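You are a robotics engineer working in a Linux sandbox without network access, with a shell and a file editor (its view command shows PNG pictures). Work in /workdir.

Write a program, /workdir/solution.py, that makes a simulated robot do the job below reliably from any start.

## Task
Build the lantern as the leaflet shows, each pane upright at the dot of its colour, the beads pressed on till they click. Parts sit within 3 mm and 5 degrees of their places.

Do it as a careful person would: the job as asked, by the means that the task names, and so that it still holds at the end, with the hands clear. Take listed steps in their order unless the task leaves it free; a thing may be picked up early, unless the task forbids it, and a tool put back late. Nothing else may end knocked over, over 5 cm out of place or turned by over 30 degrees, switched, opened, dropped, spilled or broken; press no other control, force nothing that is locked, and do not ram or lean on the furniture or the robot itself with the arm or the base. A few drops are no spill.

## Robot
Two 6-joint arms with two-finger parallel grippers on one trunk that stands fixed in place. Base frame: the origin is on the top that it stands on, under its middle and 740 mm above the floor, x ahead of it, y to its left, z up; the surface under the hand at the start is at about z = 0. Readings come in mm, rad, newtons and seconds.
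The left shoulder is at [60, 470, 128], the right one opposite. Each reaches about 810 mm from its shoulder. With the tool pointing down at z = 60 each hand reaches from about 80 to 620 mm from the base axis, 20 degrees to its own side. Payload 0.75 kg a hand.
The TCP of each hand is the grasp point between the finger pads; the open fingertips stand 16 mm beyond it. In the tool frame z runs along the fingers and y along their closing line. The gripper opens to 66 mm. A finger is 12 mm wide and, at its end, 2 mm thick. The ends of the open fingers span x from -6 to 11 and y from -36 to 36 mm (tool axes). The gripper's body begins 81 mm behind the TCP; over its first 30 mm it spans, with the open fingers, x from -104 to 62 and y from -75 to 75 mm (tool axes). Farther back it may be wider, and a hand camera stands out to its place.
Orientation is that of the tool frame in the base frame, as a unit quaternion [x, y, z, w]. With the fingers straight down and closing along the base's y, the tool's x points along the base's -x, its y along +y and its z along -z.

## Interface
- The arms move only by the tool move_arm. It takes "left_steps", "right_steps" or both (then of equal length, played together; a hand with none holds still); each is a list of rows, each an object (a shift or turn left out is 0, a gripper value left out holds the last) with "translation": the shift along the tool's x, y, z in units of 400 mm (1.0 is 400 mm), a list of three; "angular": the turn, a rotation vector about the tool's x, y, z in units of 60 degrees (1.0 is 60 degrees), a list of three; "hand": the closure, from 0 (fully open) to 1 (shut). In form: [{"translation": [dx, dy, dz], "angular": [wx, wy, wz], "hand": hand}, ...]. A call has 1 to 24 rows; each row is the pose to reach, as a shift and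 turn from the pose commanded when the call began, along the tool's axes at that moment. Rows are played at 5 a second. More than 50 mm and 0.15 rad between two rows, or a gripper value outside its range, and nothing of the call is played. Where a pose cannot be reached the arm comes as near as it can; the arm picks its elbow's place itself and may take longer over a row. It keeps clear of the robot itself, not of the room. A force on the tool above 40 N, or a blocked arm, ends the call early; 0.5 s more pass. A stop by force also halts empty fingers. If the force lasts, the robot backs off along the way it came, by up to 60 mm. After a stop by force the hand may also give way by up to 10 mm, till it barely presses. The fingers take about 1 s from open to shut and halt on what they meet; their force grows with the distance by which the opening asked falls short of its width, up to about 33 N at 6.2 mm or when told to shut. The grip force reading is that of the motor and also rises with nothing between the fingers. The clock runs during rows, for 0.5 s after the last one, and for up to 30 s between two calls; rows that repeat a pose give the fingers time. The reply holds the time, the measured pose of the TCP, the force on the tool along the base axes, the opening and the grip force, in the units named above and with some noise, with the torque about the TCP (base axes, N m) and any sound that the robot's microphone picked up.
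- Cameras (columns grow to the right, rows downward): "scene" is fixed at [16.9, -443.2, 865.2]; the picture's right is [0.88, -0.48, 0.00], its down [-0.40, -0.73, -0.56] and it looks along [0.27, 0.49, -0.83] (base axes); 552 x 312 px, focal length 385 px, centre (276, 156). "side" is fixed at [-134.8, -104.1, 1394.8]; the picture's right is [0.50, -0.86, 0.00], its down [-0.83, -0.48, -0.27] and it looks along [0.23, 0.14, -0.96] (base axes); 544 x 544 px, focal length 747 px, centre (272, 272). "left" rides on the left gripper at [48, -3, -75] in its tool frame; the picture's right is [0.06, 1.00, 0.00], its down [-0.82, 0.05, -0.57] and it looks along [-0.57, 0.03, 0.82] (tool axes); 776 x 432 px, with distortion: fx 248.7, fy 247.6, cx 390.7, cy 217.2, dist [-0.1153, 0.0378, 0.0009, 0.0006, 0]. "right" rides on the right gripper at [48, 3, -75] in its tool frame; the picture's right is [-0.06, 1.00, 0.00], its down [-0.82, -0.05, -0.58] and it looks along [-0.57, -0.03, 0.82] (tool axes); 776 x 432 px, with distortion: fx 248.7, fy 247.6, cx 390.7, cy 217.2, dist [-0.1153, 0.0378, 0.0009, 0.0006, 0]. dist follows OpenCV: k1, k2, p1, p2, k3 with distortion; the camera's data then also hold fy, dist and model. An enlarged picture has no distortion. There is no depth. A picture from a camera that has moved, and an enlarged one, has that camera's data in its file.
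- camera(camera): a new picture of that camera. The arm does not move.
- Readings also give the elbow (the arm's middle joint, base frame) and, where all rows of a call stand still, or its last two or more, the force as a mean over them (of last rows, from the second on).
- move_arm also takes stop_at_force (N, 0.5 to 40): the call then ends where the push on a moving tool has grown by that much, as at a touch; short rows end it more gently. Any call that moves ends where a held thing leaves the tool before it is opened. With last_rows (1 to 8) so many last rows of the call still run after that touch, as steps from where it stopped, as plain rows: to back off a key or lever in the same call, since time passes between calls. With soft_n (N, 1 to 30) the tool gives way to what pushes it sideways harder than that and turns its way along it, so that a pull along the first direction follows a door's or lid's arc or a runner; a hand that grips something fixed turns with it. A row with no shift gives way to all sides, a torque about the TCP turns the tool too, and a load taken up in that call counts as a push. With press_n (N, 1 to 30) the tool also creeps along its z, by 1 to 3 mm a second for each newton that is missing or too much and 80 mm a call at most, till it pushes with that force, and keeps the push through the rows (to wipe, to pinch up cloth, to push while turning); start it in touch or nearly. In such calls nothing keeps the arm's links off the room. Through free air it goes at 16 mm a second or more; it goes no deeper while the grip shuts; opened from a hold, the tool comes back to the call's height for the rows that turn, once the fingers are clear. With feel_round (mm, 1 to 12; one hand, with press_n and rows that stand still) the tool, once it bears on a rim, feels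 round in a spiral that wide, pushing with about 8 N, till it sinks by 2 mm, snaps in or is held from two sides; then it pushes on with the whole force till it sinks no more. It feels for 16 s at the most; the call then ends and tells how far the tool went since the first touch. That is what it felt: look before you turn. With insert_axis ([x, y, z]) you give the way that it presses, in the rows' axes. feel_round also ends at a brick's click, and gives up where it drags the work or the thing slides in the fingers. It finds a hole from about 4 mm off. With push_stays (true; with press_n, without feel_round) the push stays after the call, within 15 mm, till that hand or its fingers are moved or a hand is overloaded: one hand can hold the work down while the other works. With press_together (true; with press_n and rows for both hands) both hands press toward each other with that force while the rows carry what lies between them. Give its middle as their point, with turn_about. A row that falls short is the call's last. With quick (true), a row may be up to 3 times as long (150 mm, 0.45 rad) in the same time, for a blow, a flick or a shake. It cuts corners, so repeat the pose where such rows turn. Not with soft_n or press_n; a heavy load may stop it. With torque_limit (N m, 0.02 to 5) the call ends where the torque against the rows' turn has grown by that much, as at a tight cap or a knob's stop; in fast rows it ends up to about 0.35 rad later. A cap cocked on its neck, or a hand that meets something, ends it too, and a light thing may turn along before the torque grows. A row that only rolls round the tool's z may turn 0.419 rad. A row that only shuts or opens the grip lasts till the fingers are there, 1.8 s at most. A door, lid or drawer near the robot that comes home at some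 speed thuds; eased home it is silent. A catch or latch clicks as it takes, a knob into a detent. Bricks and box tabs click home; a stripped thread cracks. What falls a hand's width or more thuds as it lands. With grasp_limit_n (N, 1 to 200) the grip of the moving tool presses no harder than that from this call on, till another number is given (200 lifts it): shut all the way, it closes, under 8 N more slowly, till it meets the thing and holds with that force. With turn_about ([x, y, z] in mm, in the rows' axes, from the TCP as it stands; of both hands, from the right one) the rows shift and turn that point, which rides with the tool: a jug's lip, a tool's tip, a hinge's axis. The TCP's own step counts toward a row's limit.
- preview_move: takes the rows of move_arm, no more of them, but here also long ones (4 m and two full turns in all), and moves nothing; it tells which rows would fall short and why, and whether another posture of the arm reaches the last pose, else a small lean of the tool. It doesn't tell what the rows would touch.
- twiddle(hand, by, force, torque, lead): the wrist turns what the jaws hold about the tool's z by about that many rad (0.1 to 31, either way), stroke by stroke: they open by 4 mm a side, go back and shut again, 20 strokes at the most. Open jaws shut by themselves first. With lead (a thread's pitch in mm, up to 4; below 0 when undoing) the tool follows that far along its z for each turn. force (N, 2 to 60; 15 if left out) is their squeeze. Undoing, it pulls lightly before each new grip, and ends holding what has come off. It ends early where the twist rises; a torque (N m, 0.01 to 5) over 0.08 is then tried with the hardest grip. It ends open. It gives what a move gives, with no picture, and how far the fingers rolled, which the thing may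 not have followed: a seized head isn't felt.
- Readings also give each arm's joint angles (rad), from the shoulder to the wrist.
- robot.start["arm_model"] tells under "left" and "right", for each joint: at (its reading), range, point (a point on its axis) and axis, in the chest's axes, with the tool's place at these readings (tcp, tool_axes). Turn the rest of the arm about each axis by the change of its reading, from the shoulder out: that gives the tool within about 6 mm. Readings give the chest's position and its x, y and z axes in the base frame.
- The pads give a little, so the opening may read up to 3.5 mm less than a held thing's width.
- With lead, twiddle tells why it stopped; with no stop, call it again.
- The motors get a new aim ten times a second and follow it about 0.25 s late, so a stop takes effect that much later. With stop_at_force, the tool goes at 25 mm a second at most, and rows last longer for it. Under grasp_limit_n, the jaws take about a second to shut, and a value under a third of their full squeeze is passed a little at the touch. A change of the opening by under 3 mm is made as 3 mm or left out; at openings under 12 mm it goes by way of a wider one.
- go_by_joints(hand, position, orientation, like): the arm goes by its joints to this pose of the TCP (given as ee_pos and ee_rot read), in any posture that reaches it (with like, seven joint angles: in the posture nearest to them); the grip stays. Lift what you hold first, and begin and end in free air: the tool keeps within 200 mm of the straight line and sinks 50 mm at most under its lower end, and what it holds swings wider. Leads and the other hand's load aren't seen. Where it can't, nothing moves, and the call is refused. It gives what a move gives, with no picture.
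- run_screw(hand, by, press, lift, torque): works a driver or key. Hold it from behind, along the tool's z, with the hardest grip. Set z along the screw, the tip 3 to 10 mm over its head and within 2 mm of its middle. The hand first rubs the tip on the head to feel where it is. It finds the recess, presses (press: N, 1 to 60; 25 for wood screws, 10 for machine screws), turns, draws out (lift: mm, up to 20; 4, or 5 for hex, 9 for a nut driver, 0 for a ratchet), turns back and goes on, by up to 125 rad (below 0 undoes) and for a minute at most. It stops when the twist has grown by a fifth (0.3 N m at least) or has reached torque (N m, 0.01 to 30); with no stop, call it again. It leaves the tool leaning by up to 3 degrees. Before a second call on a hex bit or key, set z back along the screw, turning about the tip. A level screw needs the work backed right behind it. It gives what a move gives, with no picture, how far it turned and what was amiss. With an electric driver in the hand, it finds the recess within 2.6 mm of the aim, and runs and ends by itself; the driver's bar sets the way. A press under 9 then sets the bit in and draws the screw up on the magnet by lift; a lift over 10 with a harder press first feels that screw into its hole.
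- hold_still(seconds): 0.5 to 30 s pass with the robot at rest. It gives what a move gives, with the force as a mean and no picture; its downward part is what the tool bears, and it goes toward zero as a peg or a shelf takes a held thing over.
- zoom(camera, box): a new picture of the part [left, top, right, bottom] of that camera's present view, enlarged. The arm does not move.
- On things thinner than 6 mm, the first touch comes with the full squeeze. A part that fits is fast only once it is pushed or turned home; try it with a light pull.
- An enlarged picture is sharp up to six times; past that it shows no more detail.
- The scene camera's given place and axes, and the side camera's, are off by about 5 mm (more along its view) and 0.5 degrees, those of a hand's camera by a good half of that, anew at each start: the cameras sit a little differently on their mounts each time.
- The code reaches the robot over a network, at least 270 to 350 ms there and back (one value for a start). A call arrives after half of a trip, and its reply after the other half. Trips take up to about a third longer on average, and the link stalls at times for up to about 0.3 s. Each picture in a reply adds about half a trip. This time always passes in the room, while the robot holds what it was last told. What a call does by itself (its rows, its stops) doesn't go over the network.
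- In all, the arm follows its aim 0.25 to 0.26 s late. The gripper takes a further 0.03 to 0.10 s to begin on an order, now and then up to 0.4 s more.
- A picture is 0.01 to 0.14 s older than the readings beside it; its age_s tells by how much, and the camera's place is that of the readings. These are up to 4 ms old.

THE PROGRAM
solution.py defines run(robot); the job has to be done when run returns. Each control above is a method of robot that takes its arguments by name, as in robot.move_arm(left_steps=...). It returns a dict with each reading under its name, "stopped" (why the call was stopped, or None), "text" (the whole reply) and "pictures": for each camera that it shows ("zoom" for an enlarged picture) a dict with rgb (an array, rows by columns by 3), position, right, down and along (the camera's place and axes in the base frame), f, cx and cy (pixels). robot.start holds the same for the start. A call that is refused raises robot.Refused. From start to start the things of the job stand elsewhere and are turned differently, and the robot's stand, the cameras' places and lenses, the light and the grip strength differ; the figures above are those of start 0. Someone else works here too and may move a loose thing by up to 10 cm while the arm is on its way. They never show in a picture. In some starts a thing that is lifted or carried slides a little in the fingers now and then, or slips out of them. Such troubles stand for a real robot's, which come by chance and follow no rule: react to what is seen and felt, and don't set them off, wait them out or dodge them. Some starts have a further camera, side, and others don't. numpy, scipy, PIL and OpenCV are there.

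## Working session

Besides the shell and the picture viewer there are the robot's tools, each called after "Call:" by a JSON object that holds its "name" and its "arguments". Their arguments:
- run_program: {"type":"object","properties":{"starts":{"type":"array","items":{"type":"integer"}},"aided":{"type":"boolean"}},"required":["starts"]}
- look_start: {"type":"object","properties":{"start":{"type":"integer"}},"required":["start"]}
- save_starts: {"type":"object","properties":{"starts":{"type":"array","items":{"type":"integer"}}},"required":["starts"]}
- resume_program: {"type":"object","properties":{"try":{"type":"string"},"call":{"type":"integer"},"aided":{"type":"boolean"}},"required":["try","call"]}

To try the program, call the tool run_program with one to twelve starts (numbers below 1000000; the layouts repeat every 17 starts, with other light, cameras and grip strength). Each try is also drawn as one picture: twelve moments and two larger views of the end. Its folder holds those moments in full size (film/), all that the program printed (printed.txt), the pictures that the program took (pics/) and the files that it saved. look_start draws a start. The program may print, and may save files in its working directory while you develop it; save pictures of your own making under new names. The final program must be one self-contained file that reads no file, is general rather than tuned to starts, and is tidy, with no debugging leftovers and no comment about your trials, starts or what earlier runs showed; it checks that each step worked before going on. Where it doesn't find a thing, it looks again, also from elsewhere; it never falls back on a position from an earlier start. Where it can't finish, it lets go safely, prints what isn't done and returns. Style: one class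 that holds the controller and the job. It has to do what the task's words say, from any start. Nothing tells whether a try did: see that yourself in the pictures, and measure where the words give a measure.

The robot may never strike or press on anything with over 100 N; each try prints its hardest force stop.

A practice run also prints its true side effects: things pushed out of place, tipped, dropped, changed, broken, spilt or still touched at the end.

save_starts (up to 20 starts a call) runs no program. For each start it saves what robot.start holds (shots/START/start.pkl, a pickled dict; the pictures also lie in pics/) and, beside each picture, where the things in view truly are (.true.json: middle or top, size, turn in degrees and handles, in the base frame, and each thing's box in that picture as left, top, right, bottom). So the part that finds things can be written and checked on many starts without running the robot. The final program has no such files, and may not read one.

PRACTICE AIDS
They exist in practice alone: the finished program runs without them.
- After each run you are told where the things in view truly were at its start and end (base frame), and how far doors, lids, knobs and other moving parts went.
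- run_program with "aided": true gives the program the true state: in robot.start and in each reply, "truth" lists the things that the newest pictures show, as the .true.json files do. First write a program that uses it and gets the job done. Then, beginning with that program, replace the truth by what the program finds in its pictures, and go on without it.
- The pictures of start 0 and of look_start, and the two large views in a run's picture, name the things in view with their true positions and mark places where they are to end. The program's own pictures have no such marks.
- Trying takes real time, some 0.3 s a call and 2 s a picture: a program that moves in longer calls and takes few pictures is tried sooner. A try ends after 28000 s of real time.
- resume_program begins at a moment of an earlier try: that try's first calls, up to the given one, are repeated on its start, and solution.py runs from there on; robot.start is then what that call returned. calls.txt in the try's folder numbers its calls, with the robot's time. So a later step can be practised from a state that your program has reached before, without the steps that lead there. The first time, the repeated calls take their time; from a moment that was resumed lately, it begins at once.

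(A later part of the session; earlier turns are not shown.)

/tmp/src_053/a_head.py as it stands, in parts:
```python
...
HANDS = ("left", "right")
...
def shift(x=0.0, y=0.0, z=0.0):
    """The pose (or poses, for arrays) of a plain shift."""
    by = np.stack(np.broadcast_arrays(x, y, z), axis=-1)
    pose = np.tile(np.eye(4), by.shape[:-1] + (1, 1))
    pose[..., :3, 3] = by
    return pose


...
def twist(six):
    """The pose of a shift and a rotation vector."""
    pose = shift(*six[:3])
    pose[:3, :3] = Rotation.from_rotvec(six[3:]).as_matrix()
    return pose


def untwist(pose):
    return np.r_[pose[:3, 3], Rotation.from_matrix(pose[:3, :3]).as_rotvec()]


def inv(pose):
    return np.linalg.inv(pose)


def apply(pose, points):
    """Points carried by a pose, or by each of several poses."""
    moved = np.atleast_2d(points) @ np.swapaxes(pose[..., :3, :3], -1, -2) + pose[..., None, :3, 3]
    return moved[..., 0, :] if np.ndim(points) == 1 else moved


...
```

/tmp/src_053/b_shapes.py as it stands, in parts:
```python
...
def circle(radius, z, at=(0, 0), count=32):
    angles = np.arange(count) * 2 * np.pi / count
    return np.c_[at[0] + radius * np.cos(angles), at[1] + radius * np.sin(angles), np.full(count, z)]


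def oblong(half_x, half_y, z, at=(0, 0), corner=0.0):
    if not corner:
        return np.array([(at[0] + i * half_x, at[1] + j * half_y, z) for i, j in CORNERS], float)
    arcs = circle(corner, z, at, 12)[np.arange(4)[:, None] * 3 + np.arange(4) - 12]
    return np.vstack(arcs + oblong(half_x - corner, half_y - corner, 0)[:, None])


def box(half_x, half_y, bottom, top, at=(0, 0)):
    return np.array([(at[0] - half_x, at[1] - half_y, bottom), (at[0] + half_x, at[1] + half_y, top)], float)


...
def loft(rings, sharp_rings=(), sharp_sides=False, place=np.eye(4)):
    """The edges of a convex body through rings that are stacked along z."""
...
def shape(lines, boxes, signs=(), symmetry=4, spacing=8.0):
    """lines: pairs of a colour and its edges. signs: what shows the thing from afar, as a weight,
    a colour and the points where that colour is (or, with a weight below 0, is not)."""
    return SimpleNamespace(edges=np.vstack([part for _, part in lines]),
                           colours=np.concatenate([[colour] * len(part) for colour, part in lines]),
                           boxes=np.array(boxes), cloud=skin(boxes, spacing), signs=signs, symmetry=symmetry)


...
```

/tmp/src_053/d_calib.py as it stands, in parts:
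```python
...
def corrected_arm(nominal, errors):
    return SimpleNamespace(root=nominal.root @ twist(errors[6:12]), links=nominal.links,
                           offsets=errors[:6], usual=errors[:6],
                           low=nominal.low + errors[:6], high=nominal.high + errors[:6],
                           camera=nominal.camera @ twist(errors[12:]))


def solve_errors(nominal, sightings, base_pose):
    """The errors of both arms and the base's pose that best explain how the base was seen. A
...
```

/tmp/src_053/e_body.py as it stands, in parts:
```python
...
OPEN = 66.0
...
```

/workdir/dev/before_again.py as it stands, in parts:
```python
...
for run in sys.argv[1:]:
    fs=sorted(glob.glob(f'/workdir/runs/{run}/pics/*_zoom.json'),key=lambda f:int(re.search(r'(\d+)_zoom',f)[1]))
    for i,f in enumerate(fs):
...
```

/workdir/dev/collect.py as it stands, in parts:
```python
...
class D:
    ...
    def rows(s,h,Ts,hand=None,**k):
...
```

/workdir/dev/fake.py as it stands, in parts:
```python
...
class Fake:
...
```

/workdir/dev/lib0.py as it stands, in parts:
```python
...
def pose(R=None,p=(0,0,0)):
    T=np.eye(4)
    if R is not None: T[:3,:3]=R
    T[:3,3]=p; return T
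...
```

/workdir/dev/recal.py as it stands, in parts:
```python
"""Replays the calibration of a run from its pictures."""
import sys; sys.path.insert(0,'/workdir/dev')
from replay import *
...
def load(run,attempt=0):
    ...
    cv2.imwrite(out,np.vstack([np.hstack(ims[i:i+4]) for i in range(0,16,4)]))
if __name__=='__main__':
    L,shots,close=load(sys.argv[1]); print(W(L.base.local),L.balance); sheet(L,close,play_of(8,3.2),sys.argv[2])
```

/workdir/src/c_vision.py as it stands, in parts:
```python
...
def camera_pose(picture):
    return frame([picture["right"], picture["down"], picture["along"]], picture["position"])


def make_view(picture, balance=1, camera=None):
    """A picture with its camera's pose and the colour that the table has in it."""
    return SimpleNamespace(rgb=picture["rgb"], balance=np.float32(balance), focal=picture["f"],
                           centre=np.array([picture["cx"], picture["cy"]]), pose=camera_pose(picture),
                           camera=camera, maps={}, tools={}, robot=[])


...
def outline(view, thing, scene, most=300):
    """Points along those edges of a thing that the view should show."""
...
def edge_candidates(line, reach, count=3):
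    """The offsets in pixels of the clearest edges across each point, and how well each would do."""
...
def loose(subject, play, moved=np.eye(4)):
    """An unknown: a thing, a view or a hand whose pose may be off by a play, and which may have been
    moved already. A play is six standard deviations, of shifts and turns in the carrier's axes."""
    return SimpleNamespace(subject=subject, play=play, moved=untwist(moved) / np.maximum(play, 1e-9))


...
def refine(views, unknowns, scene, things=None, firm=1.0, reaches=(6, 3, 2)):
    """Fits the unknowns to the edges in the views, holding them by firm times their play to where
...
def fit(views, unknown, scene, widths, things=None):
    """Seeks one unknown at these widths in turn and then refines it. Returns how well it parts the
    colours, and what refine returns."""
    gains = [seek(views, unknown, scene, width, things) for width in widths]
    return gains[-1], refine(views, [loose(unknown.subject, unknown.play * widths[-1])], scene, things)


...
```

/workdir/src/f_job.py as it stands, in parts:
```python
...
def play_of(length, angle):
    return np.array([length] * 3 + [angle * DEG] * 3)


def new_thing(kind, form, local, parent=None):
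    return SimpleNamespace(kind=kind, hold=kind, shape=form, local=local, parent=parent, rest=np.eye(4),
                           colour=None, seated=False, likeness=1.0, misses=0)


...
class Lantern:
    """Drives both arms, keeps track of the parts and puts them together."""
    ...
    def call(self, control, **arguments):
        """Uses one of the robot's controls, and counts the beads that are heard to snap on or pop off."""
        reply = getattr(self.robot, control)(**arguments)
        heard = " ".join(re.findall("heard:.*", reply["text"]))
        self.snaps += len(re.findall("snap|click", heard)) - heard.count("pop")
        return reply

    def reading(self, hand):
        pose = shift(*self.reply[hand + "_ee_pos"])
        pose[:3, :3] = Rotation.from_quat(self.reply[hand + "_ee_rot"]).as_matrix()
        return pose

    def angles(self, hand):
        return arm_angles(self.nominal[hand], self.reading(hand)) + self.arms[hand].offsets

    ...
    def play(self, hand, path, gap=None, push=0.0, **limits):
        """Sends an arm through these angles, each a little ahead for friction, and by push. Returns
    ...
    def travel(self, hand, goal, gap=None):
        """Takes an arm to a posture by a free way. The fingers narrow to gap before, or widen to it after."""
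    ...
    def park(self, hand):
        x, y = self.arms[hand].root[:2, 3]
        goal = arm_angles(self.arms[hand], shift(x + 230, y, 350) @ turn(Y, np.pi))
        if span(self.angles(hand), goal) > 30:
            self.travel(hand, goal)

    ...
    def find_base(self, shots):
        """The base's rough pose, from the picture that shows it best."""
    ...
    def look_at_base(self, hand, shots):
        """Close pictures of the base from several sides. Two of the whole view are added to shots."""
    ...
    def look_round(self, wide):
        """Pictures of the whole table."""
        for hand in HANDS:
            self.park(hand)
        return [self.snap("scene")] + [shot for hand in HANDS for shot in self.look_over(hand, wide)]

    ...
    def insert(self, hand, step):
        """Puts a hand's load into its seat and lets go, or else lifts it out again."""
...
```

View /tmp/m.png

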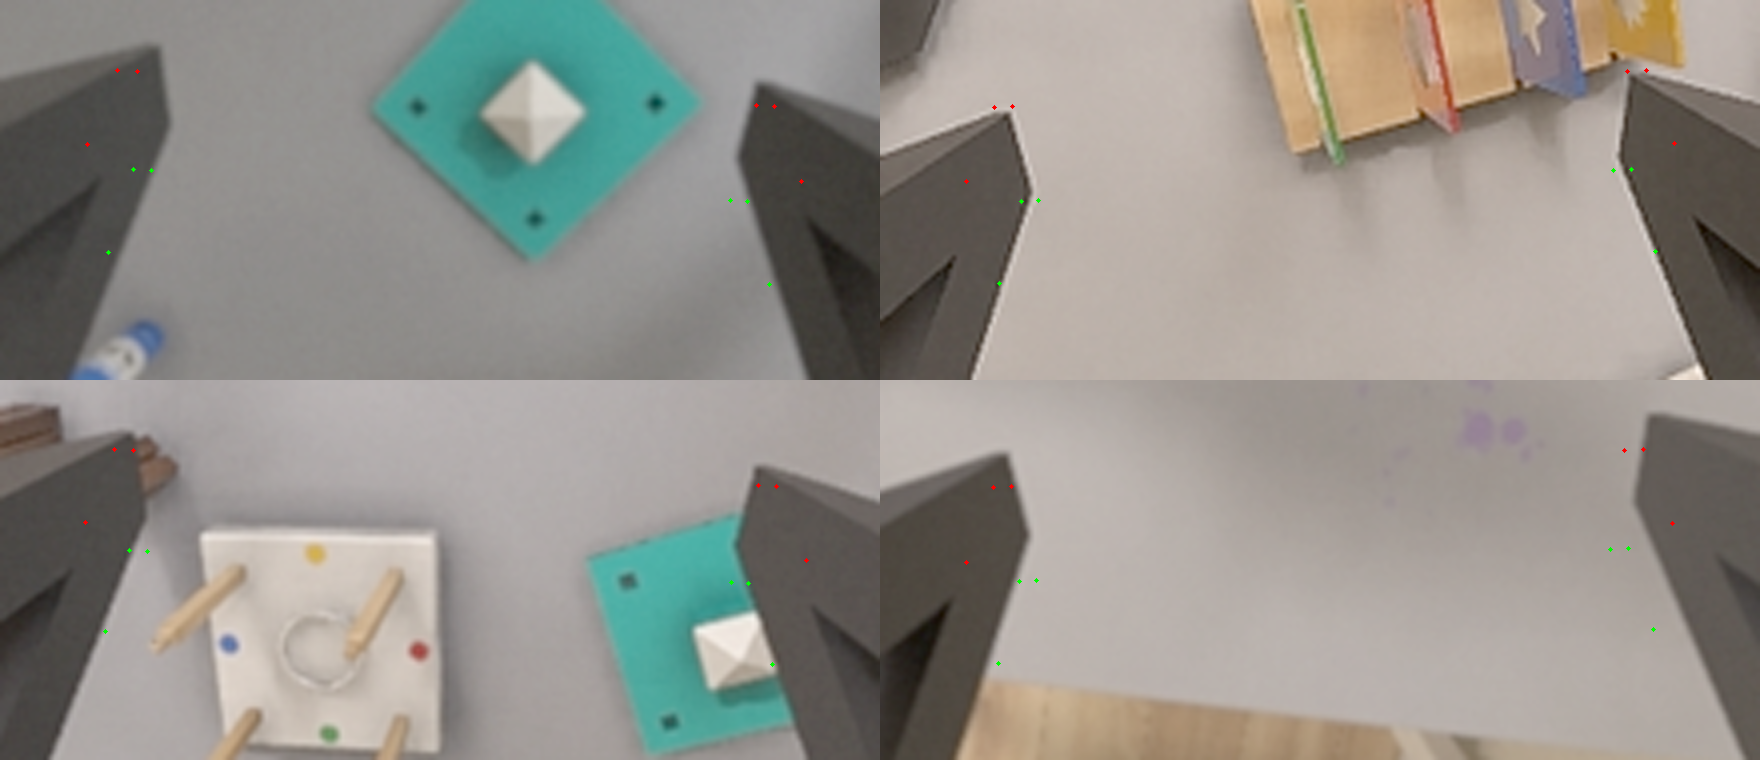

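```bash
cd /workdir/dev; cat > /tmp/tips1.py <<'E'
import sys; sys.path.insert(0,'/workdir/dev')
from recal import *
def tips_shape(p):
    w0,kx,t0,ky=p; lines=[]
    for side in (-1,1):
        rings=[oblong(w0+kx*b,(t0+ky*b)/2,16-b,(0,side*(OPEN+t0+ky*b)/2)) for b in (24,0)]
        lines.append(('robot',np.delete(loft(rings),slice(4,8),axis=0)))
    return shape(lines,[box(1,1,-200,-199)])
DATA=[]
for f in sorted(glob.glob('/tmp/cals/*.pkl')):
    run=f[10:-4]; S=int(run.split('start')[1]); L=Lantern(Fake(S)); fs=sorted(glob.glob(f'/workdir/runs/{run}/pics/*_zoom.json'))
    for h,ns in (('left',(1,2,3,8,13)),('right',(4,5,6,18,23))):
        ps=[]
        for n in ns: p=json.load(open(fs[n])); p['rgb']=cv2.imread(fs[n][:-4]+'png')[...,::-1].copy(); ps.append(p)
        p=dict(ps[0]); p['rgb']=np.median([q['rgb'] for q in ps],axis=0).astype(np.uint8)
        DATA.append((run,h,L.nominal[h].camera,L.balance[h],p,ps))
def fitone(d,form,pic=None):
    run,h,cam,bal,p,ps=d; v=make_view(pic or p,bal); v.pose=cam.copy(); t=new_thing('tips',form,np.eye(4))
    g,sh=fit([v],loose(v,play_of(3,.4)),[t],(1,.5),[t]); return v,t,g,sh[id(t)]
if __name__=='__main__':
    def resid(p,sub):
        out=[]
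        for d in sub:
            v,t,g,sh=fitone(d,tips_shape(p)); refine([v],[loose(v,play_of(3,.3))],[t],[t],reaches=(3,2)); l=outline(v,t,[t]); o,m=edge_candidates(l,4); out.append(np.minimum(np.abs(o[:,0]),2).mean())
        return np.mean(out)
    from scipy.optimize import minimize
    r=minimize(resid,(4.7,.31,2,.35),args=(DATA[::6],),method='Nelder-Mead',options=dict(maxfev=70,initial_simplex=np.array((4.7,.31,2,.35))+np.vstack([np.zeros(4),np.diag([.6,.05,-1,.1])]))); print(r.x.round(3).tolist(),r.fun)
    ims=[]
    for d in DATA[::11]:
        v,t,g,sh=fitone(d,tips_shape(r.x)); px=outline(v,t,[t]).pixels; c=px.mean(0).astype(int); lo=c-(140,50)
        im=cv2.resize(np.uint8(255*(v.rgb[lo[1]:lo[1]+110,lo[0]:lo[0]+280,::-1]/255)**.6),None,fx=3,fy=3,interpolation=cv2.INTER_CUBIC)
        for x,y in (px-lo)*3: cv2.circle(im,(int(x),int(y)),1,(0,255,0),-1)
        ims.append(im); print(g,sh)
    cv2.imwrite('/tmp/m.png',np.vstack([np.hstack(ims[:2]),np.hstack(ims[2:4])]))
E
OMP_NUM_THREADS=1 timeout 560 python3 /tmp/tips1.py
```

```text
[5.213, 0.166, -0.9, 0.128] 0.378823213333441
0.673747276688453 (np.float64(0.9130434782608695), np.int64(69))
0.4206677265500795 (np.float64(0.8450704225352113), np.int64(71))
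0.484285308326229 (np.float64(0.8656716417910447), np.int64(67))
0.23932312651087825 (np.float64(0.42857142857142855), np.int64(70))
```

View /tmp/m.png

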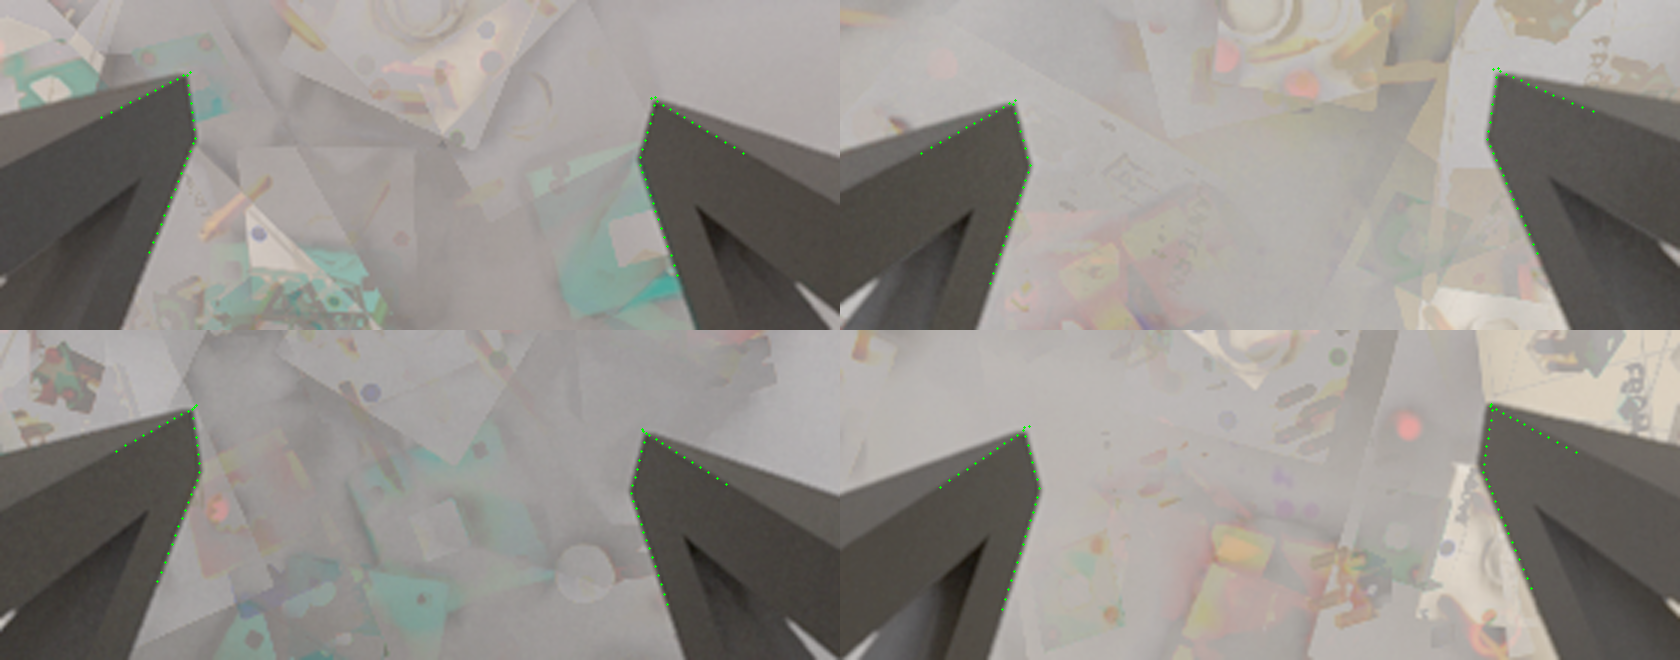

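```bash
cd /workdir/dev; sed -i "s/lines.append(('robot'/lines.append(('finger'/; s/^DATA=\[\]/COLOURS['finger']=(0,360,1e-6,.45,.001,.6)\nDATA=[]/; s/(4.7,.31,2,.35)/(5.2,.17,.5,.4)/g; s/\[.6,.05,-1,.1\]/[.3,.02,.5,.05]/" /tmp/tips1.py; OMP_NUM_THREADS=1 timeout 560 python3 /tmp/tips1.py
```

```text
[4.876, 0.179, 0.954, 0.51] 0.11001242931705336
0.8984544405997695 (np.float64(1.0), np.int64(86))
0.8922875816993466 (np.float64(1.0), np.int64(90))
0.9115993385305933 (np.float64(1.0), np.int64(83))
0.8938471940500341 (np.float64(1.0), np.int64(86))
```

```bash
cd /workdir/dev; cat > /tmp/tips2.py <<'E'
import sys; sys.path.insert(0,'/tmp')
from tips1 import *
form=tips_shape((4.9,.18,1,.5)); tip=np.array([0,0,16.]); N=[];C=[];SP=[];F={}
for d in DATA:
    run,h,cam,bal,p,ps=d; v,t,g,sh=fitone(d,form); F[run,h]=v.pose
    SP.append([apply(fitone(d,form,q)[0].pose@inv(v.pose),tip)-tip for q in ps])
    nom,sg,b,T=pickle.load(open(f'/tmp/cals/{run}.pkl','rb')); e,b,m=solve_errors(nom,sg,b); c=corrected_arm(nom[h],e[h]).camera
    N.append(apply(cam@inv(v.pose),tip)-tip); C.append(apply(c@inv(v.pose),tip)-tip)
    print(run[4:],h[0],N[-1].round(1),C[-1].round(1),round(sh[0],2))
print('nominal',np.mean(N,0),np.std(N,0),'calibrated',np.mean(C,0),np.std(C,0),'single pics',np.std(SP,(0,1)),np.abs(SP).max((0,1)))
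pickle.dump(F,open('/tmp/tipfits.pkl','wb'))
E
OMP_NUM_THREADS=1 timeout 560 python3 /tmp/tips2.py | paste - - | cut -c1-200
```

```text
start121 l [ 2.7 -0.2  1.1] [ 2.8 -0.4  0.6] 1.0	start121 r [ 6.9  0.7 -3.5] [ 3.7  0.4 -0.9] 1.0
start122 l [ 5.8 -0.6  3.1] [ 4.8 -0.8  0.1] 1.0	start122 r [ 4.5 -0.8 -0.6] [ 4.6 -0.6 -0.7] 1.0
start123 l [ 6.  -0.9  2.9] [ 3.7  0.5 -0.9] 1.0	start123 r [ 4.3 -1.4  2.4] [4.5 1.  0.1] 1.0
start124 l [5.6 2.4 3.4] [ 4.9 -0.2  1.1] 1.0	start124 r [ 6.   1.1 -2.2] [ 5.6 -0.3 -1.1] 1.0
start125 l [ 4.3  1.4 -0.6] [ 2.5 -1.1  2.2] 1.0	start125 r [ 8.  -0.2 -3.3] [ 2.5 -0.4 -0.8] 1.0
start126 l [ 5.7  2.5 -1.1] [ 3.9  0.9 -0.2] 1.0	start126 r [ 8.6  3.2 -0. ] [ 4.7  0.8 -0.9] 1.0
start127 l [ 3.  -0.6 -0.6] [ 4.5 -0.6  0. ] 1.0	start127 r [ 7.2 -0.2 -7.3] [ 3.3 -0.6  0.2] 1.0
start128 l [-0.2  0.6 -0.9] [ 2.5 -0.1  0.2] 1.0	start128 r [-2.4  0.8  0.5] [ 2.9  0.6 -0.7] 1.0
start129 l [3.4 0.6 1.3] [ 3.9  0.8 -0. ] 1.0	start129 r [ 8.3 -2.8 -3.1] [ 3.9  1.4 -0.3] 1.0
start130 l [ 3.1 -1.4  0.1] [ 4.   0.7 -0. ] 1.0	start130 r [ 8.   4.5 -3. ] [ 4.6  0.6 -0.8] 1.0
start131 l [ 5.9 -3.2 -2.1] [ 3.2 -0.7  0.8] 1.0	start131 r [ 0.9  1.3 -2. ] [ 2.3 -0.4 -0.5] 1.0
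start132 l [0.5 0.  3.3] [ 2.5 -0.4 -0.5] 1.0	start132 r [-1.3  1.6 -0.5] [ 2.4  0.3 -0.6] 1.0
start133 l [ 6.6 -0.7  3. ] [5.4 0.2 0.2] 1.0	start133 r [ 4.7 -1.9 -1.3] [ 4.5 -0.4  0.1] 1.0
start134 l [ 5.1  1.  -1.4] [ 4.5 -0.1  0. ] 1.0	start134 r [ 6.7 -1.2  2.1] [ 4.7  0.1 -1. ] 1.0
start135 l [ 6.4  3.1 -4.8] [ 4.2  0.6 -0. ] 1.0	start135 r [ 0.5  2.9 -0.8] [ 4.8  1.5 -1.6] 1.0
start136 l [2.1 1.1 4.2] [3.8 0.8 4.3] 1.0	start136 r [ 1.4  0.1 -1.5] [ 4.9  0.4 -0.6] 1.0
start137 l [3.  2.  1.9] [3.  0.3 0.7] 1.0	start137 r [0.8 2.5 0.3] [ 2.7  0.5 -0.5] 1.0
start140 l [ 2.2 -1.3  0.3] [ 4.  -0.8  1.6] 1.0	start140 r [ 4.  -2.2 -0.6] [ 3.7 -1.1 -0.8] 1.0
start142 l [1.6 0.5 3.1] [2.7 1.5 3.2] 1.0	start142 r [ 7.5  1.  -6.6] [ 4.5  1.8 -0.8] 1.0
start143 l [1.8 0.1 1.3] [ 3.2  0.5 -0.5] 1.0	start143 r [ 3.3  1.8 -0.2] [ 3.8  0.9 -0.7] 1.0
start144 l [ 3.7  2.9 -2.3] [ 5.4 -1.   0.1] 1.0	start144 r [ 1.2 -2.3  5. ] [ 4.9 -0.4 -0.7] 1.0
start146 l [-3.6 -1.6  6.7] [ 3.9 -0.8 -0.6] 1.0	start146 r [ 3.3 -0.1  1.2] [ 3.8 -0.1  0.1] 1.0
nominal [ 3.8   0.37 -0.07] [2.91 1.75 2.85] calibrated [ 3.88  0.13 -0.03] [0.91 0.75 1.09] single pics [0.16 0.13 0.43] [1.92 1.66 6.02]	
```

```bash
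cd /workdir; cat > solution.py <<'E'
import sys; sys.path[:0]=['/workdir/src','/workdir/dev']
from f_job import *
np.set_printoptions(precision=2,suppress=True,linewidth=200)
def run(robot):
    L=Lantern(robot); h='left'; N=L.nominal[h]; print(N.root[:3,3])
    def diff():
        q=np.array(L.reply[h+'_joint angles'])[[0,1,3,4,5,6]]; a=L.angles(h); return np.degrees(a),np.degrees(a-q*(-1,-1,-1,-1,1,-1))
    print(*diff())
    for hand in HANDS: L.play(hand, np.linspace(L.angles(hand), L.angles(hand) + (0, 0.3, 0, 0, 0, 0), 8))
    L.park('right')
    for a in ([0,70,-45,0,100,0],[-94,124,-106,27,46,108],[-100,70,-45,30,100,60],[-54,114,-112,-28,26,-59]):
        L.travel(h,np.radians(a)); print(*diff())
        s=L.call('zoom',camera=h,box=[0,0,776,432]); d=untwist(inv(L.reading(h)@N.camera)@camera_pose(s['pictures']['zoom'])); print('   cam',d[:3],np.degrees(d[3:]))
        if a[1]==70:
            T=L.drives[h].aim; w=apply(T,(0,0,-N.links[2]))-N.root[:3,3]; r=np.linalg.norm(w); rows=[]
            for want in np.arange(580,628,2):
                m=untwist(inv(T)@shift(*w/r*(want-r))@T); rows.append(dict(translation=(m[:3]/400).tolist()))
            print(robot.preview_move(left_steps=rows)['text'][:600])
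E
```

```text
(no output)
```

Call:
{"name": "run_program", "arguments": {"starts": [136]}}

```text
start 136: the program ran to its end; ended at 36 s after 17 calls; force stops 0; side effects: none; picture: runs/058_start136/film.png
truly, at the start (base frame, mm): lantern base middle [320.0, 52.0, 62.0], turned 156.0 degrees; battery tea light middle [261.0, 356.0, 18.0], turned 102.0 degrees; grooved post middle [165.0, 96.0, 45.0], turned -75.0 degrees; grooved post middle [85.0, 229.0, 45.0], turned 174.0 degrees; grooved post middle [268.0, 280.0, 45.0], turned 59.0 degrees; grooved post middle [344.0, 208.0, 45.0], turned -125.0 degrees; lantern pane middle [238.0, -161.0, 51.0], turned -5.0 degrees; lantern pane middle [228.0, -263.0, 51.0], turned -5.0 degrees; lantern pane middle [242.0, -114.0, 51.0], turned -5.0 degrees; lantern pane middle [233.0, -214.0, 51.0], turned -5.0 degrees; lantern roof middle [357.0, 515.0, 21.0], turned 36.0 degrees; cap bead middle [140.0, 6.0, 9.0], turned -158.0 degrees; cap bead middle [86.0, -159.0, 9.0], turned -105.0 degrees; cap bead middle [124.0, -33.0, 9.0], turned -102.0 degrees; cap bead middle [193.0, -39.0, 9.0], turned -4.0 degrees; leaflet middle [564.0, 3.0, 133.0], turned -85.0 degrees
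truly, at the end (base frame, mm): lantern base middle [320.0, 52.0, 62.0], turned 156.0 degrees; battery tea light middle [261.0, 356.0, 18.0], turned 102.0 degrees; grooved post middle [165.0, 96.0, 45.0], turned -75.0 degrees; grooved post middle [85.0, 229.0, 45.0], turned 174.0 degrees; grooved post middle [268.0, 280.0, 45.0], turned 59.0 degrees; grooved post middle [344.0, 208.0, 45.0], turned -125.0 degrees; lantern pane middle [238.0, -161.0, 51.0], turned -5.0 degrees; lantern pane middle [228.0, -263.0, 51.0], turned -5.0 degrees; lantern pane middle [242.0, -114.0, 51.0], turned -5.0 degrees; lantern pane middle [233.0, -214.0, 51.0], turned -5.0 degrees; lantern roof middle [357.0, 515.0, 21.0], turned 36.0 degrees; cap bead middle [140.0, 6.0, 9.0], turned -158.0 degrees; cap bead middle [86.0, -159.0, 9.0], turned -105.0 degrees; cap bead middle [124.0, -33.0, 9.0], turned -102.0 degrees; cap bead middle [193.0, -39.0, 9.0], turned -4.0 degrees; leaflet middle [564.0, 3.0, 133.0], turned -85.0 degrees
[ 60.2 469.8 128. ]
[-55.29  43.84 -28.92  -0.   106.32 -54.84] [-0.   78.84 11.19 -0.    0.03 -0.06]
[  0.07  69.76 -44.59  -0.1  100.24  -0.19] [-0.04 78.87 11.1   0.07 -0.14 -0.19]
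   cam [0.26 0.26 0.05] [ 0.1  -0.18  0.07]
left hand would fall short: row 16, 17, 18, 19, 20, 21, 22, 23, 24 (row 16: joint 5 at its end (1 is at the shoulder); short by 5.0 mm and 0.0 rad; no clear posture reaches the last pose from here; it does with the tool turned by [0.349, -0.367, 0.105] rad about the base axes)
[ -94.08  124.38 -105.62   27.11   46.48  108.18] [-0.06 78.77 11.21  0.13  0.18 -0.23]
   cam [-0.59  2.02  0.14] [-0.12  0.2   0.4 ]
[-100.01   70.01  -45.15   29.94  100.29   60.27] [-0.03 78.72 11.23 -0.08  0.08 -0.  ]
   cam [-2.08  0.94 -0.1 ] [0.03 0.08 0.06]
left hand would fall short: row 16, 17, 18, 19, 20, 21, 22, 23, 24 (row 16: the arm is stretched; short by 5.0 mm and 0.0 rad; no clear posture reaches the last pose from here; it does with the tool turned by [-0.419, -0.279, -0.122] rad about the base axes)
[ -54.32  114.18 -111.89  -27.27   25.8   -59.8 ] [-0.12 78.89 11.23  0.52  0.02 -0.61]
   cam [-0.16  1.17 -0.6 ] [ 0.16 -0.06 -0.02]
```

```bash
cd /workdir; cat > solution.py <<'E'
import sys; sys.path[:0]=['/workdir/src','/workdir/dev']
from f_job import *
np.set_printoptions(precision=2,suppress=True,linewidth=200)
def run(robot):
    L=Lantern(robot); h='left'; N=L.nominal[h]
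    def show(tag,T,R): d=untwist(inv(R)@T); print('   ',tag,d[:3],np.degrees(d[3:]))
    def cam():
        s=L.call('zoom',camera=h,box=[0,0,776,432]); return camera_pose(s['pictures']['zoom'])@inv(N.camera),s
    R=L.reading(h); T,s=cam(); show('start cam',T,R); print(list(s),s['pictures']['zoom']['position'],s['pictures']['zoom']['right'])
    L.reply=robot.hold_still(seconds=1); show('read',L.reading(h),R)
    for hand in HANDS: L.play(hand, np.linspace(L.angles(hand), L.angles(hand) + (0, 0.3, 0, 0, 0, 0), 8))
    L.park('right')
    for a in ([0,70,-45,0,100,0],[-94,124,-106,27,46,108],[-100,70,-45,30,100,60]):
        L.travel(h,np.radians(a)); R=L.reading(h); print(a)
        if h in L.reply['pictures']: show('movecam',camera_pose(L.reply['pictures'][h])@inv(N.camera),R)
        for i in range(2): show('cam',cam()[0],R)
        for i in range(2): L.reply=robot.hold_still(seconds=1); show('read',L.reading(h),R)
        show('cam',cam()[0],R)
E
```

```text
(no output)
```

Call:
{"name": "run_program", "arguments": {"starts": [136]}}

```text
start 136: the program ran to its end; ended at 43 s after 26 calls; force stops 0; side effects: none; picture: runs/059_start136/film.png
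truly, at the start (base frame, mm): lantern base middle [320.0, 52.0, 62.0], turned 156.0 degrees; battery tea light middle [261.0, 356.0, 18.0], turned 102.0 degrees; grooved post middle [165.0, 96.0, 45.0], turned -75.0 degrees; grooved post middle [85.0, 229.0, 45.0], turned 174.0 degrees; grooved post middle [268.0, 280.0, 45.0], turned 59.0 degrees; grooved post middle [344.0, 208.0, 45.0], turned -125.0 degrees; lantern pane middle [238.0, -161.0, 51.0], turned -5.0 degrees; lantern pane middle [228.0, -263.0, 51.0], turned -5.0 degrees; lantern pane middle [242.0, -114.0, 51.0], turned -5.0 degrees; lantern pane middle [233.0, -214.0, 51.0], turned -5.0 degrees; lantern roof middle [357.0, 515.0, 21.0], turned 36.0 degrees; cap bead middle [140.0, 6.0, 9.0], turned -158.0 degrees; cap bead middle [86.0, -159.0, 9.0], turned -105.0 degrees; cap bead middle [124.0, -33.0, 9.0], turned -102.0 degrees; cap bead middle [193.0, -39.0, 9.0], turned -4.0 degrees; leaflet middle [564.0, 3.0, 133.0], turned -85.0 degrees
truly, at the end (base frame, mm): lantern base middle [320.0, 52.0, 62.0], turned 156.0 degrees; battery tea light middle [261.0, 356.0, 18.0], turned 102.0 degrees; grooved post middle [165.0, 96.0, 45.0], turned -75.0 degrees; grooved post middle [85.0, 229.0, 45.0], turned 174.0 degrees; grooved post middle [268.0, 280.0, 45.0], turned 59.0 degrees; grooved post middle [344.0, 208.0, 45.0], turned -125.0 degrees; lantern pane middle [238.0, -161.0, 51.0], turned -5.0 degrees; lantern pane middle [228.0, -263.0, 51.0], turned -5.0 degrees; lantern pane middle [242.0, -114.0, 51.0], turned -5.0 degrees; lantern pane middle [233.0, -214.0, 51.0], turned -5.0 degrees; lantern roof middle [357.0, 515.0, 21.0], turned 36.0 degrees; cap bead middle [140.0,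 6.0, 9.0], turned -158.0 degrees; cap bead middle [86.0, -159.0, 9.0], turned -105.0 degrees; cap bead middle [124.0, -33.0, 9.0], turned -102.0 degrees; cap bead middle [193.0, -39.0, 9.0], turned -4.0 degrees; slotted block middle [235.0, -187.0, 11.0], turned -95.0 degrees
    start cam [-0.03  0.04 -0.02] [-0.02 -0.02 -0.01]
['stopped', 'text', '0.93 times; it has an f, cx and cy of its own', 'pictures'] [300.9  50.9 292.9] [-0.05  1.    0.02]
    read [-0.3  0.1 -0.1] [-0.   -0.11 -0.  ]
[0, 70, -45, 0, 100, 0]
    cam [-0.05  0.15 -0.11] [-0.    0.02  0.07]
    cam [-0.05  0.15 -0.11] [0.   0.03 0.07]
    read [ 0.29  0.   -0.08] [0. 0. 0.]
    read [ 0.39  0.   -0.1 ] [0. 0. 0.]
    cam [ 0.35  0.25 -0.21] [0.01 0.03 0.07]
[-94, 124, -106, 27, 46, 108]
    cam [-1.46 -0.92 -0.82] [-0.06  0.08  0.05]
    cam [-1.54 -0.94 -0.7 ] [-0.06  0.06  0.05]
    read [-0.63 -0.08  0.09] [ 0.09 -0.02  0.03]
    read [-0.9  -0.21  0.18] [ 0.09 -0.02  0.03]
    cam [-2.12 -1.26 -0.7 ] [-0.03 -0.    0.1 ]
[-100, 70, -45, 30, 100, 60]
    cam [-0.63 -1.73 -0.67] [-0.05  0.01 -0.04]
    cam [-0.64 -1.71 -0.68] [-0.06  0.   -0.05]
    read [-0.16  0.27 -0.37] [-0.06 -0.11 -0.15]
    read [-0.14  0.56 -0.44] [-0.06 -0.11 -0.15]
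    cam [-0.71 -1.25 -1.01] [-0.13 -0.05 -0.08]
```

```bash
cd /workdir; cat > solution.py <<'E'
import sys,pickle; sys.path[:0]=['/workdir/src','/workdir/dev']
from f_job import *
def run(robot):
    pairs=[]
    class P(Lantern):
        def snap(s,camera,points=None):
            r=super().snap(camera,points)
            if camera in HANDS:
                before=s.reading(camera); s.reply=robot.hold_still(seconds=.5)
                pairs.append((camera,before,s.reading(camera),camera_pose(r.picture),s.reply[camera+'_joint angles']))
            return r
    L=P(robot)
    for hand in HANDS: L.play(hand, np.linspace(L.angles(hand), L.angles(hand) + (0, 0.3, 0, 0, 0, 0), 8))
    shots=L.look_round(0); L.base=L.find_base(shots); L.scene=[L.base]
    for hand in HANDS: L.look_at_base(hand,shots)
    pickle.dump((L.nominal,pairs),open('pairs.pkl','wb'))
E
```

```text
(no output)
```

Call:
{"name": "run_program", "arguments": {"starts": [136,125,142]}}

```text
start 136: the program ran to its end; ended at 204 s after 95 calls; force stops 0; side effects: none; picture: runs/060_start136/film.png
truly, at the start (base frame, mm): lantern base middle [320.0, 52.0, 62.0], turned 156.0 degrees; battery tea light middle [261.0, 356.0, 18.0], turned 102.0 degrees; grooved post middle [165.0, 96.0, 45.0], turned -75.0 degrees; grooved post middle [85.0, 229.0, 45.0], turned 174.0 degrees; grooved post middle [268.0, 280.0, 45.0], turned 59.0 degrees; grooved post middle [344.0, 208.0, 45.0], turned -125.0 degrees; lantern pane middle [238.0, -161.0, 51.0], turned -5.0 degrees; lantern pane middle [228.0, -263.0, 51.0], turned -5.0 degrees; lantern pane middle [242.0, -114.0, 51.0], turned -5.0 degrees; lantern pane middle [233.0, -214.0, 51.0], turned -5.0 degrees; lantern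 roof middle [357.0, 515.0, 21.0], turned 36.0 degrees; cap bead middle [140.0, 6.0, 9.0], turned -158.0 degrees; cap bead middle [86.0, -159.0, 9.0], turned -105.0 degrees; cap bead middle [124.0, -33.0, 9.0], turned -102.0 degrees; cap bead middle [193.0, -39.0, 9.0], turned -4.0 degrees; leaflet middle [564.0, 3.0, 133.0], turned -85.0 degrees
truly, at the end (base frame, mm): lantern base middle [320.0, 52.0, 62.0], turned 156.0 degrees; battery tea light middle [261.0, 356.0, 18.0], turned 102.0 degrees; grooved post middle [165.0, 96.0, 45.0], turned -75.0 degrees; grooved post middle [85.0, 229.0, 45.0], turned 174.0 degrees; grooved post middle [268.0, 280.0, 45.0], turned 59.0 degrees; grooved post middle [344.0, 208.0, 45.0], turned -125.0 degrees; lantern pane middle [238.0, -161.0, 51.0], turned -5.0 degrees; lantern pane middle [228.0, -263.0, 51.0], turned -5.0 degrees; lantern pane middle [242.0, -114.0, 51.0], turned -5.0 degrees; lantern pane middle [233.0, -214.0, 51.0], turned -5.0 degrees; lantern roof middle [357.0, 515.0, 21.0], turned 36.0 degrees; cap bead middle [140.0, 6.0, 9.0], turned -158.0 degrees; cap bead middle [86.0, -159.0, 9.0], turned -105.0 degrees; cap bead middle [124.0, -33.0, 9.0], turned -102.0 degrees; cap bead middle [193.0, -39.0, 9.0], turned -4.0 degrees; glue stick lid middle [600.0, 610.0, 76.0], turned -40.0 degrees

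start 125: the program ran to its end; ended at 203 s after 93 calls; force stops 0; side effects: none; picture: runs/060_start125/film.png
truly, at the start (base frame, mm): lantern base middle [358.0, 186.0, 62.0], turned 75.0 degrees; battery tea light middle [418.0, 355.0, 18.0], turned -68.0 degrees; grooved post middle [413.0, 297.0, 45.0], turned -63.0 degrees; grooved post middle [87.0, 195.0, 45.0], turned 97.0 degrees; grooved post middle [123.0, 73.0, 45.0], turned -106.0 degrees; grooved post middle [396.0, 31.0, 45.0], turned 174.0 degrees; lantern pane middle [369.0, -139.0, 51.0], turned -10.0 degrees; lantern pane middle [352.0, -241.0, 51.0], turned -10.0 degrees; lantern pane middle [377.0, -93.0, 51.0], turned -10.0 degrees; lantern pane middle [360.0, -191.0, 51.0], turned -10.0 degrees; lantern roof middle [372.0, 591.0, 21.0], turned -67.0 degrees; cap bead middle [158.0, 112.0, 9.0], turned -179.0 degrees; cap bead middle [173.0, 41.0, 9.0], turned -109.0 degrees; cap bead middle [227.0, 83.0, 9.0], turned -65.0 degrees; cap bead middle [298.0, -1.0, 9.0], turned -155.0 degrees; slotted block middle [365.0, -165.0, 11.0], turned -100.0 degrees
truly, at the end (base frame, mm): lantern base middle [358.0, 186.0, 62.0], turned 75.0 degrees; battery tea light middle [418.0, 355.0, 18.0], turned -68.0 degrees; grooved post middle [413.0, 297.0, 45.0], turned -63.0 degrees; grooved post middle [87.0, 195.0, 45.0], turned 97.0 degrees; grooved post middle [123.0, 73.0, 45.0], turned -106.0 degrees; grooved post middle [396.0, 31.0, 45.0], turned 174.0 degrees; lantern pane middle [369.0, -139.0, 51.0], turned -10.0 degrees; lantern pane middle [352.0, -241.0, 51.0], turned -10.0 degrees; lantern pane middle [377.0, -93.0, 51.0], turned -10.0 degrees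; lantern pane middle [360.0, -191.0, 51.0], turned -10.0 degrees; lantern roof middle [372.0, 591.0, 21.0], turned -67.0 degrees; cap bead middle [158.0, 112.0, 9.0], turned -179.0 degrees; cap bead middle [173.0, 41.0, 9.0], turned -109.0 degrees; cap bead middle [227.0, 83.0, 9.0], turned -65.0 degrees; cap bead middle [298.0, -1.0, 9.0], turned -155.0 degrees

start 142: the program ran to its end; ended at 199 s after 94 calls; force stops 0; side effects: none; picture: runs/060_start142/film.png
truly, at the start (base frame, mm): lantern base middle [358.0, 186.0, 62.0], turned 75.0 degrees; battery tea light middle [418.0, 355.0, 18.0], turned -68.0 degrees; grooved post middle [413.0, 297.0, 45.0], turned -63.0 degrees; grooved post middle [87.0, 195.0, 45.0], turned 97.0 degrees; grooved post middle [123.0, 73.0, 45.0], turned -106.0 degrees; grooved post middle [396.0, 31.0, 45.0], turned 174.0 degrees; lantern pane middle [369.0, -139.0, 51.0], turned -10.0 degrees; lantern pane middle [352.0, -241.0, 51.0], turned -10.0 degrees; lantern pane middle [377.0, -93.0, 51.0], turned -10.0 degrees; lantern pane middle [360.0, -191.0, 51.0], turned -10.0 degrees; lantern roof middle [372.0, 591.0, 21.0], turned -67.0 degrees; cap bead middle [158.0, 112.0, 9.0], turned -179.0 degrees; cap bead middle [173.0, 41.0, 9.0], turned -109.0 degrees; cap bead middle [227.0, 83.0, 9.0], turned -65.0 degrees; cap bead middle [298.0, -1.0, 9.0], turned -155.0 degrees; slotted block middle [365.0, -165.0, 11.0], turned -100.0 degrees
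truly, at the end (base frame, mm): lantern base middle [358.0, 186.0, 62.0], turned 75.0 degrees; battery tea light middle [418.0, 355.0, 18.0], turned -68.0 degrees; grooved post middle [413.0, 297.0, 45.0], turned -63.0 degrees; grooved post middle [87.0, 195.0, 45.0], turned 97.0 degrees; grooved post middle [123.0, 73.0, 45.0], turned -106.0 degrees; grooved post middle [396.0, 31.0, 45.0], turned 174.0 degrees; lantern pane middle [369.0, -139.0, 51.0], turned -10.0 degrees; lantern pane middle [352.0, -241.0, 51.0], turned -10.0 degrees; lantern pane middle [377.0, -93.0, 51.0], turned -10.0 degrees; lantern pane middle [360.0, -191.0, 51.0], turned -10.0 degrees; lantern roof middle [372.0, 591.0, 21.0], turned -67.0 degrees; cap bead middle [158.0, 112.0, 9.0], turned -179.0 degrees; cap bead middle [173.0, 41.0, 9.0], turned -109.0 degrees; cap bead middle [227.0, 83.0, 9.0], turned -65.0 degrees; cap bead middle [298.0, -1.0, 9.0], turned -155.0 degrees
```

```bash
cd /workdir/dev; cat > /tmp/pairs.py <<'E'
import sys; sys.path.insert(0,'/workdir/dev')
from replay import *
for S in (136,125,142):
    nom,pairs=pickle.load(open(f'/workdir/runs/060_start{S}/pairs.pkl','rb'))
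    for h in HANDS:
        P=[p for p in pairs if p[0]==h]; B=np.array([p[1] for p in P]); A=np.array([p[2] for p in P]); C=np.array([p[3] for p in P])
        def res(x,R,n):
            G=twist(np.r_[x[6:9],x[9:12]*(n>9)]); T=G@R@nom[h].camera@twist(x[:6]); E=np.array([untwist(inv(t)@c) for t,c in zip(T,C)]); return E
        print(S,h,'raw',res(np.zeros(12),B,9)[:,:3].std(0),'max',np.linalg.norm(res(np.zeros(12),B,9)[:,:3],axis=1).max().round(1),'creep',np.abs((A-B)[:,:3,3]).mean(0))
        for n in (9,12):
            x=least_squares(lambda x:np.r_[(res(x,B,n)*(1,1,1,200,200,200)).ravel(),x*1e-3],np.zeros(12)).x; E=res(x,B,n)
            print('    ',n,'world',x[6:9],np.degrees(x[9:]),'mount',(nom[h].camera@twist(x[:6]))[:3,3],np.degrees(x[3:6]),'left',E[:,:3].std(0),np.degrees(E[:,3:]).std(0))
E
python3 /tmp/pairs.py
```

```text
136 left raw [0.72 0.54 0.38] max 2.3 creep [0.15 0.18 0.22]
     9 world [-0.55  0.73 -0.31] [0. 0. 0.] mount [ 47.46  -2.83 -75.24] [ 0.04 -0.    0.1 ] left [0.14 0.2  0.19] [0.1  0.04 0.06]
     12 world [-0.67  0.72 -0.23] [-0.03 -0.01 -0.05] mount [ 47.48  -2.8  -75.23] [0.03 0.   0.07] left [0.15 0.2  0.19] [0.09 0.03 0.05]
136 right raw [0.43 0.71 0.32] max 1.8 creep [0.08 0.08 0.26]
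     9 world [-0.92  0.44  0.18] [0. 0. 0.] mount [ 47.65   2.93 -75.32] [0.01 0.02 0.  ] left [0.16 0.17 0.16] [0.05 0.07 0.07]
     12 world [-0.37  0.62  0.01] [ 0.01 -0.06 -0.03] mount [ 47.63   2.97 -75.3 ] [ 0.01 -0.02 -0.  ] left [0.17 0.16 0.18] [0.04 0.05 0.05]
125 left raw [0.69 0.57 0.28] max 2.2 creep [0.19 0.23 0.34]
     9 world [ 0.84 -0.81 -0.19] [0. 0. 0.] mount [ 47.49  -2.87 -75.1 ] [-0.08 -0.13 -0.05] left [0.24 0.21 0.19] [0.09 0.08 0.05]
     12 world [ 0.28 -0.25 -0.23] [ 0.04  0.03 -0.06] mount [ 47.49  -2.84 -75.08] [-0.07 -0.13 -0.11] left [0.26 0.19 0.2 ] [0.06 0.07 0.05]
125 right raw [0.85 0.88 0.36] max 2.7 creep [0.12 0.12 0.34]
     9 world [ 1.19 -0.34  0.43] [0. 0. 0.] mount [ 47.58   2.91 -75.17] [-0.06  0.04  0.01] left [0.2  0.15 0.11] [0.06 0.06 0.06]
     12 world [1.25 0.38 0.64] [ 0.07  0.02 -0.04] mount [ 47.64   2.88 -75.3 ] [-0.07  0.05 -0.04] left [0.17 0.14 0.14] [0.04 0.03 0.06]
142 left raw [0.49 0.88 0.47] max 2.2 creep [0.13 0.13 0.2 ]
     9 world [ 0.67  0.86 -0.36] [0. 0. 0.] mount [ 47.59  -2.84 -75.19] [-0.08 -0.04 -0.01] left [0.13 0.16 0.16] [0.05 0.11 0.08]
     12 world [-0.02  1.48 -0.4 ] [ 0.07  0.08 -0.02] mount [ 47.62  -2.79 -75.25] [-0.08 -0.05 -0.04] left [0.16 0.14 0.17] [0.04 0.04 0.06]
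142 right raw [0.68 0.68 0.68] max 2.8 creep [0.12 0.18 0.34]
     9 world [0.16 1.36 0.24] [0. 0. 0.] mount [ 47.66   2.75 -75.54] [-0.02 -0.12 -0.07] left [0.18 0.19 0.23] [0.06 0.08 0.06]
     12 world [-0.    1.88  0.48] [ 0.05  0.03 -0.01] mount [ 47.72   2.7  -75.67] [-0.03 -0.11 -0.11] left [0.2  0.22 0.26] [0.04 0.06 0.06]
```

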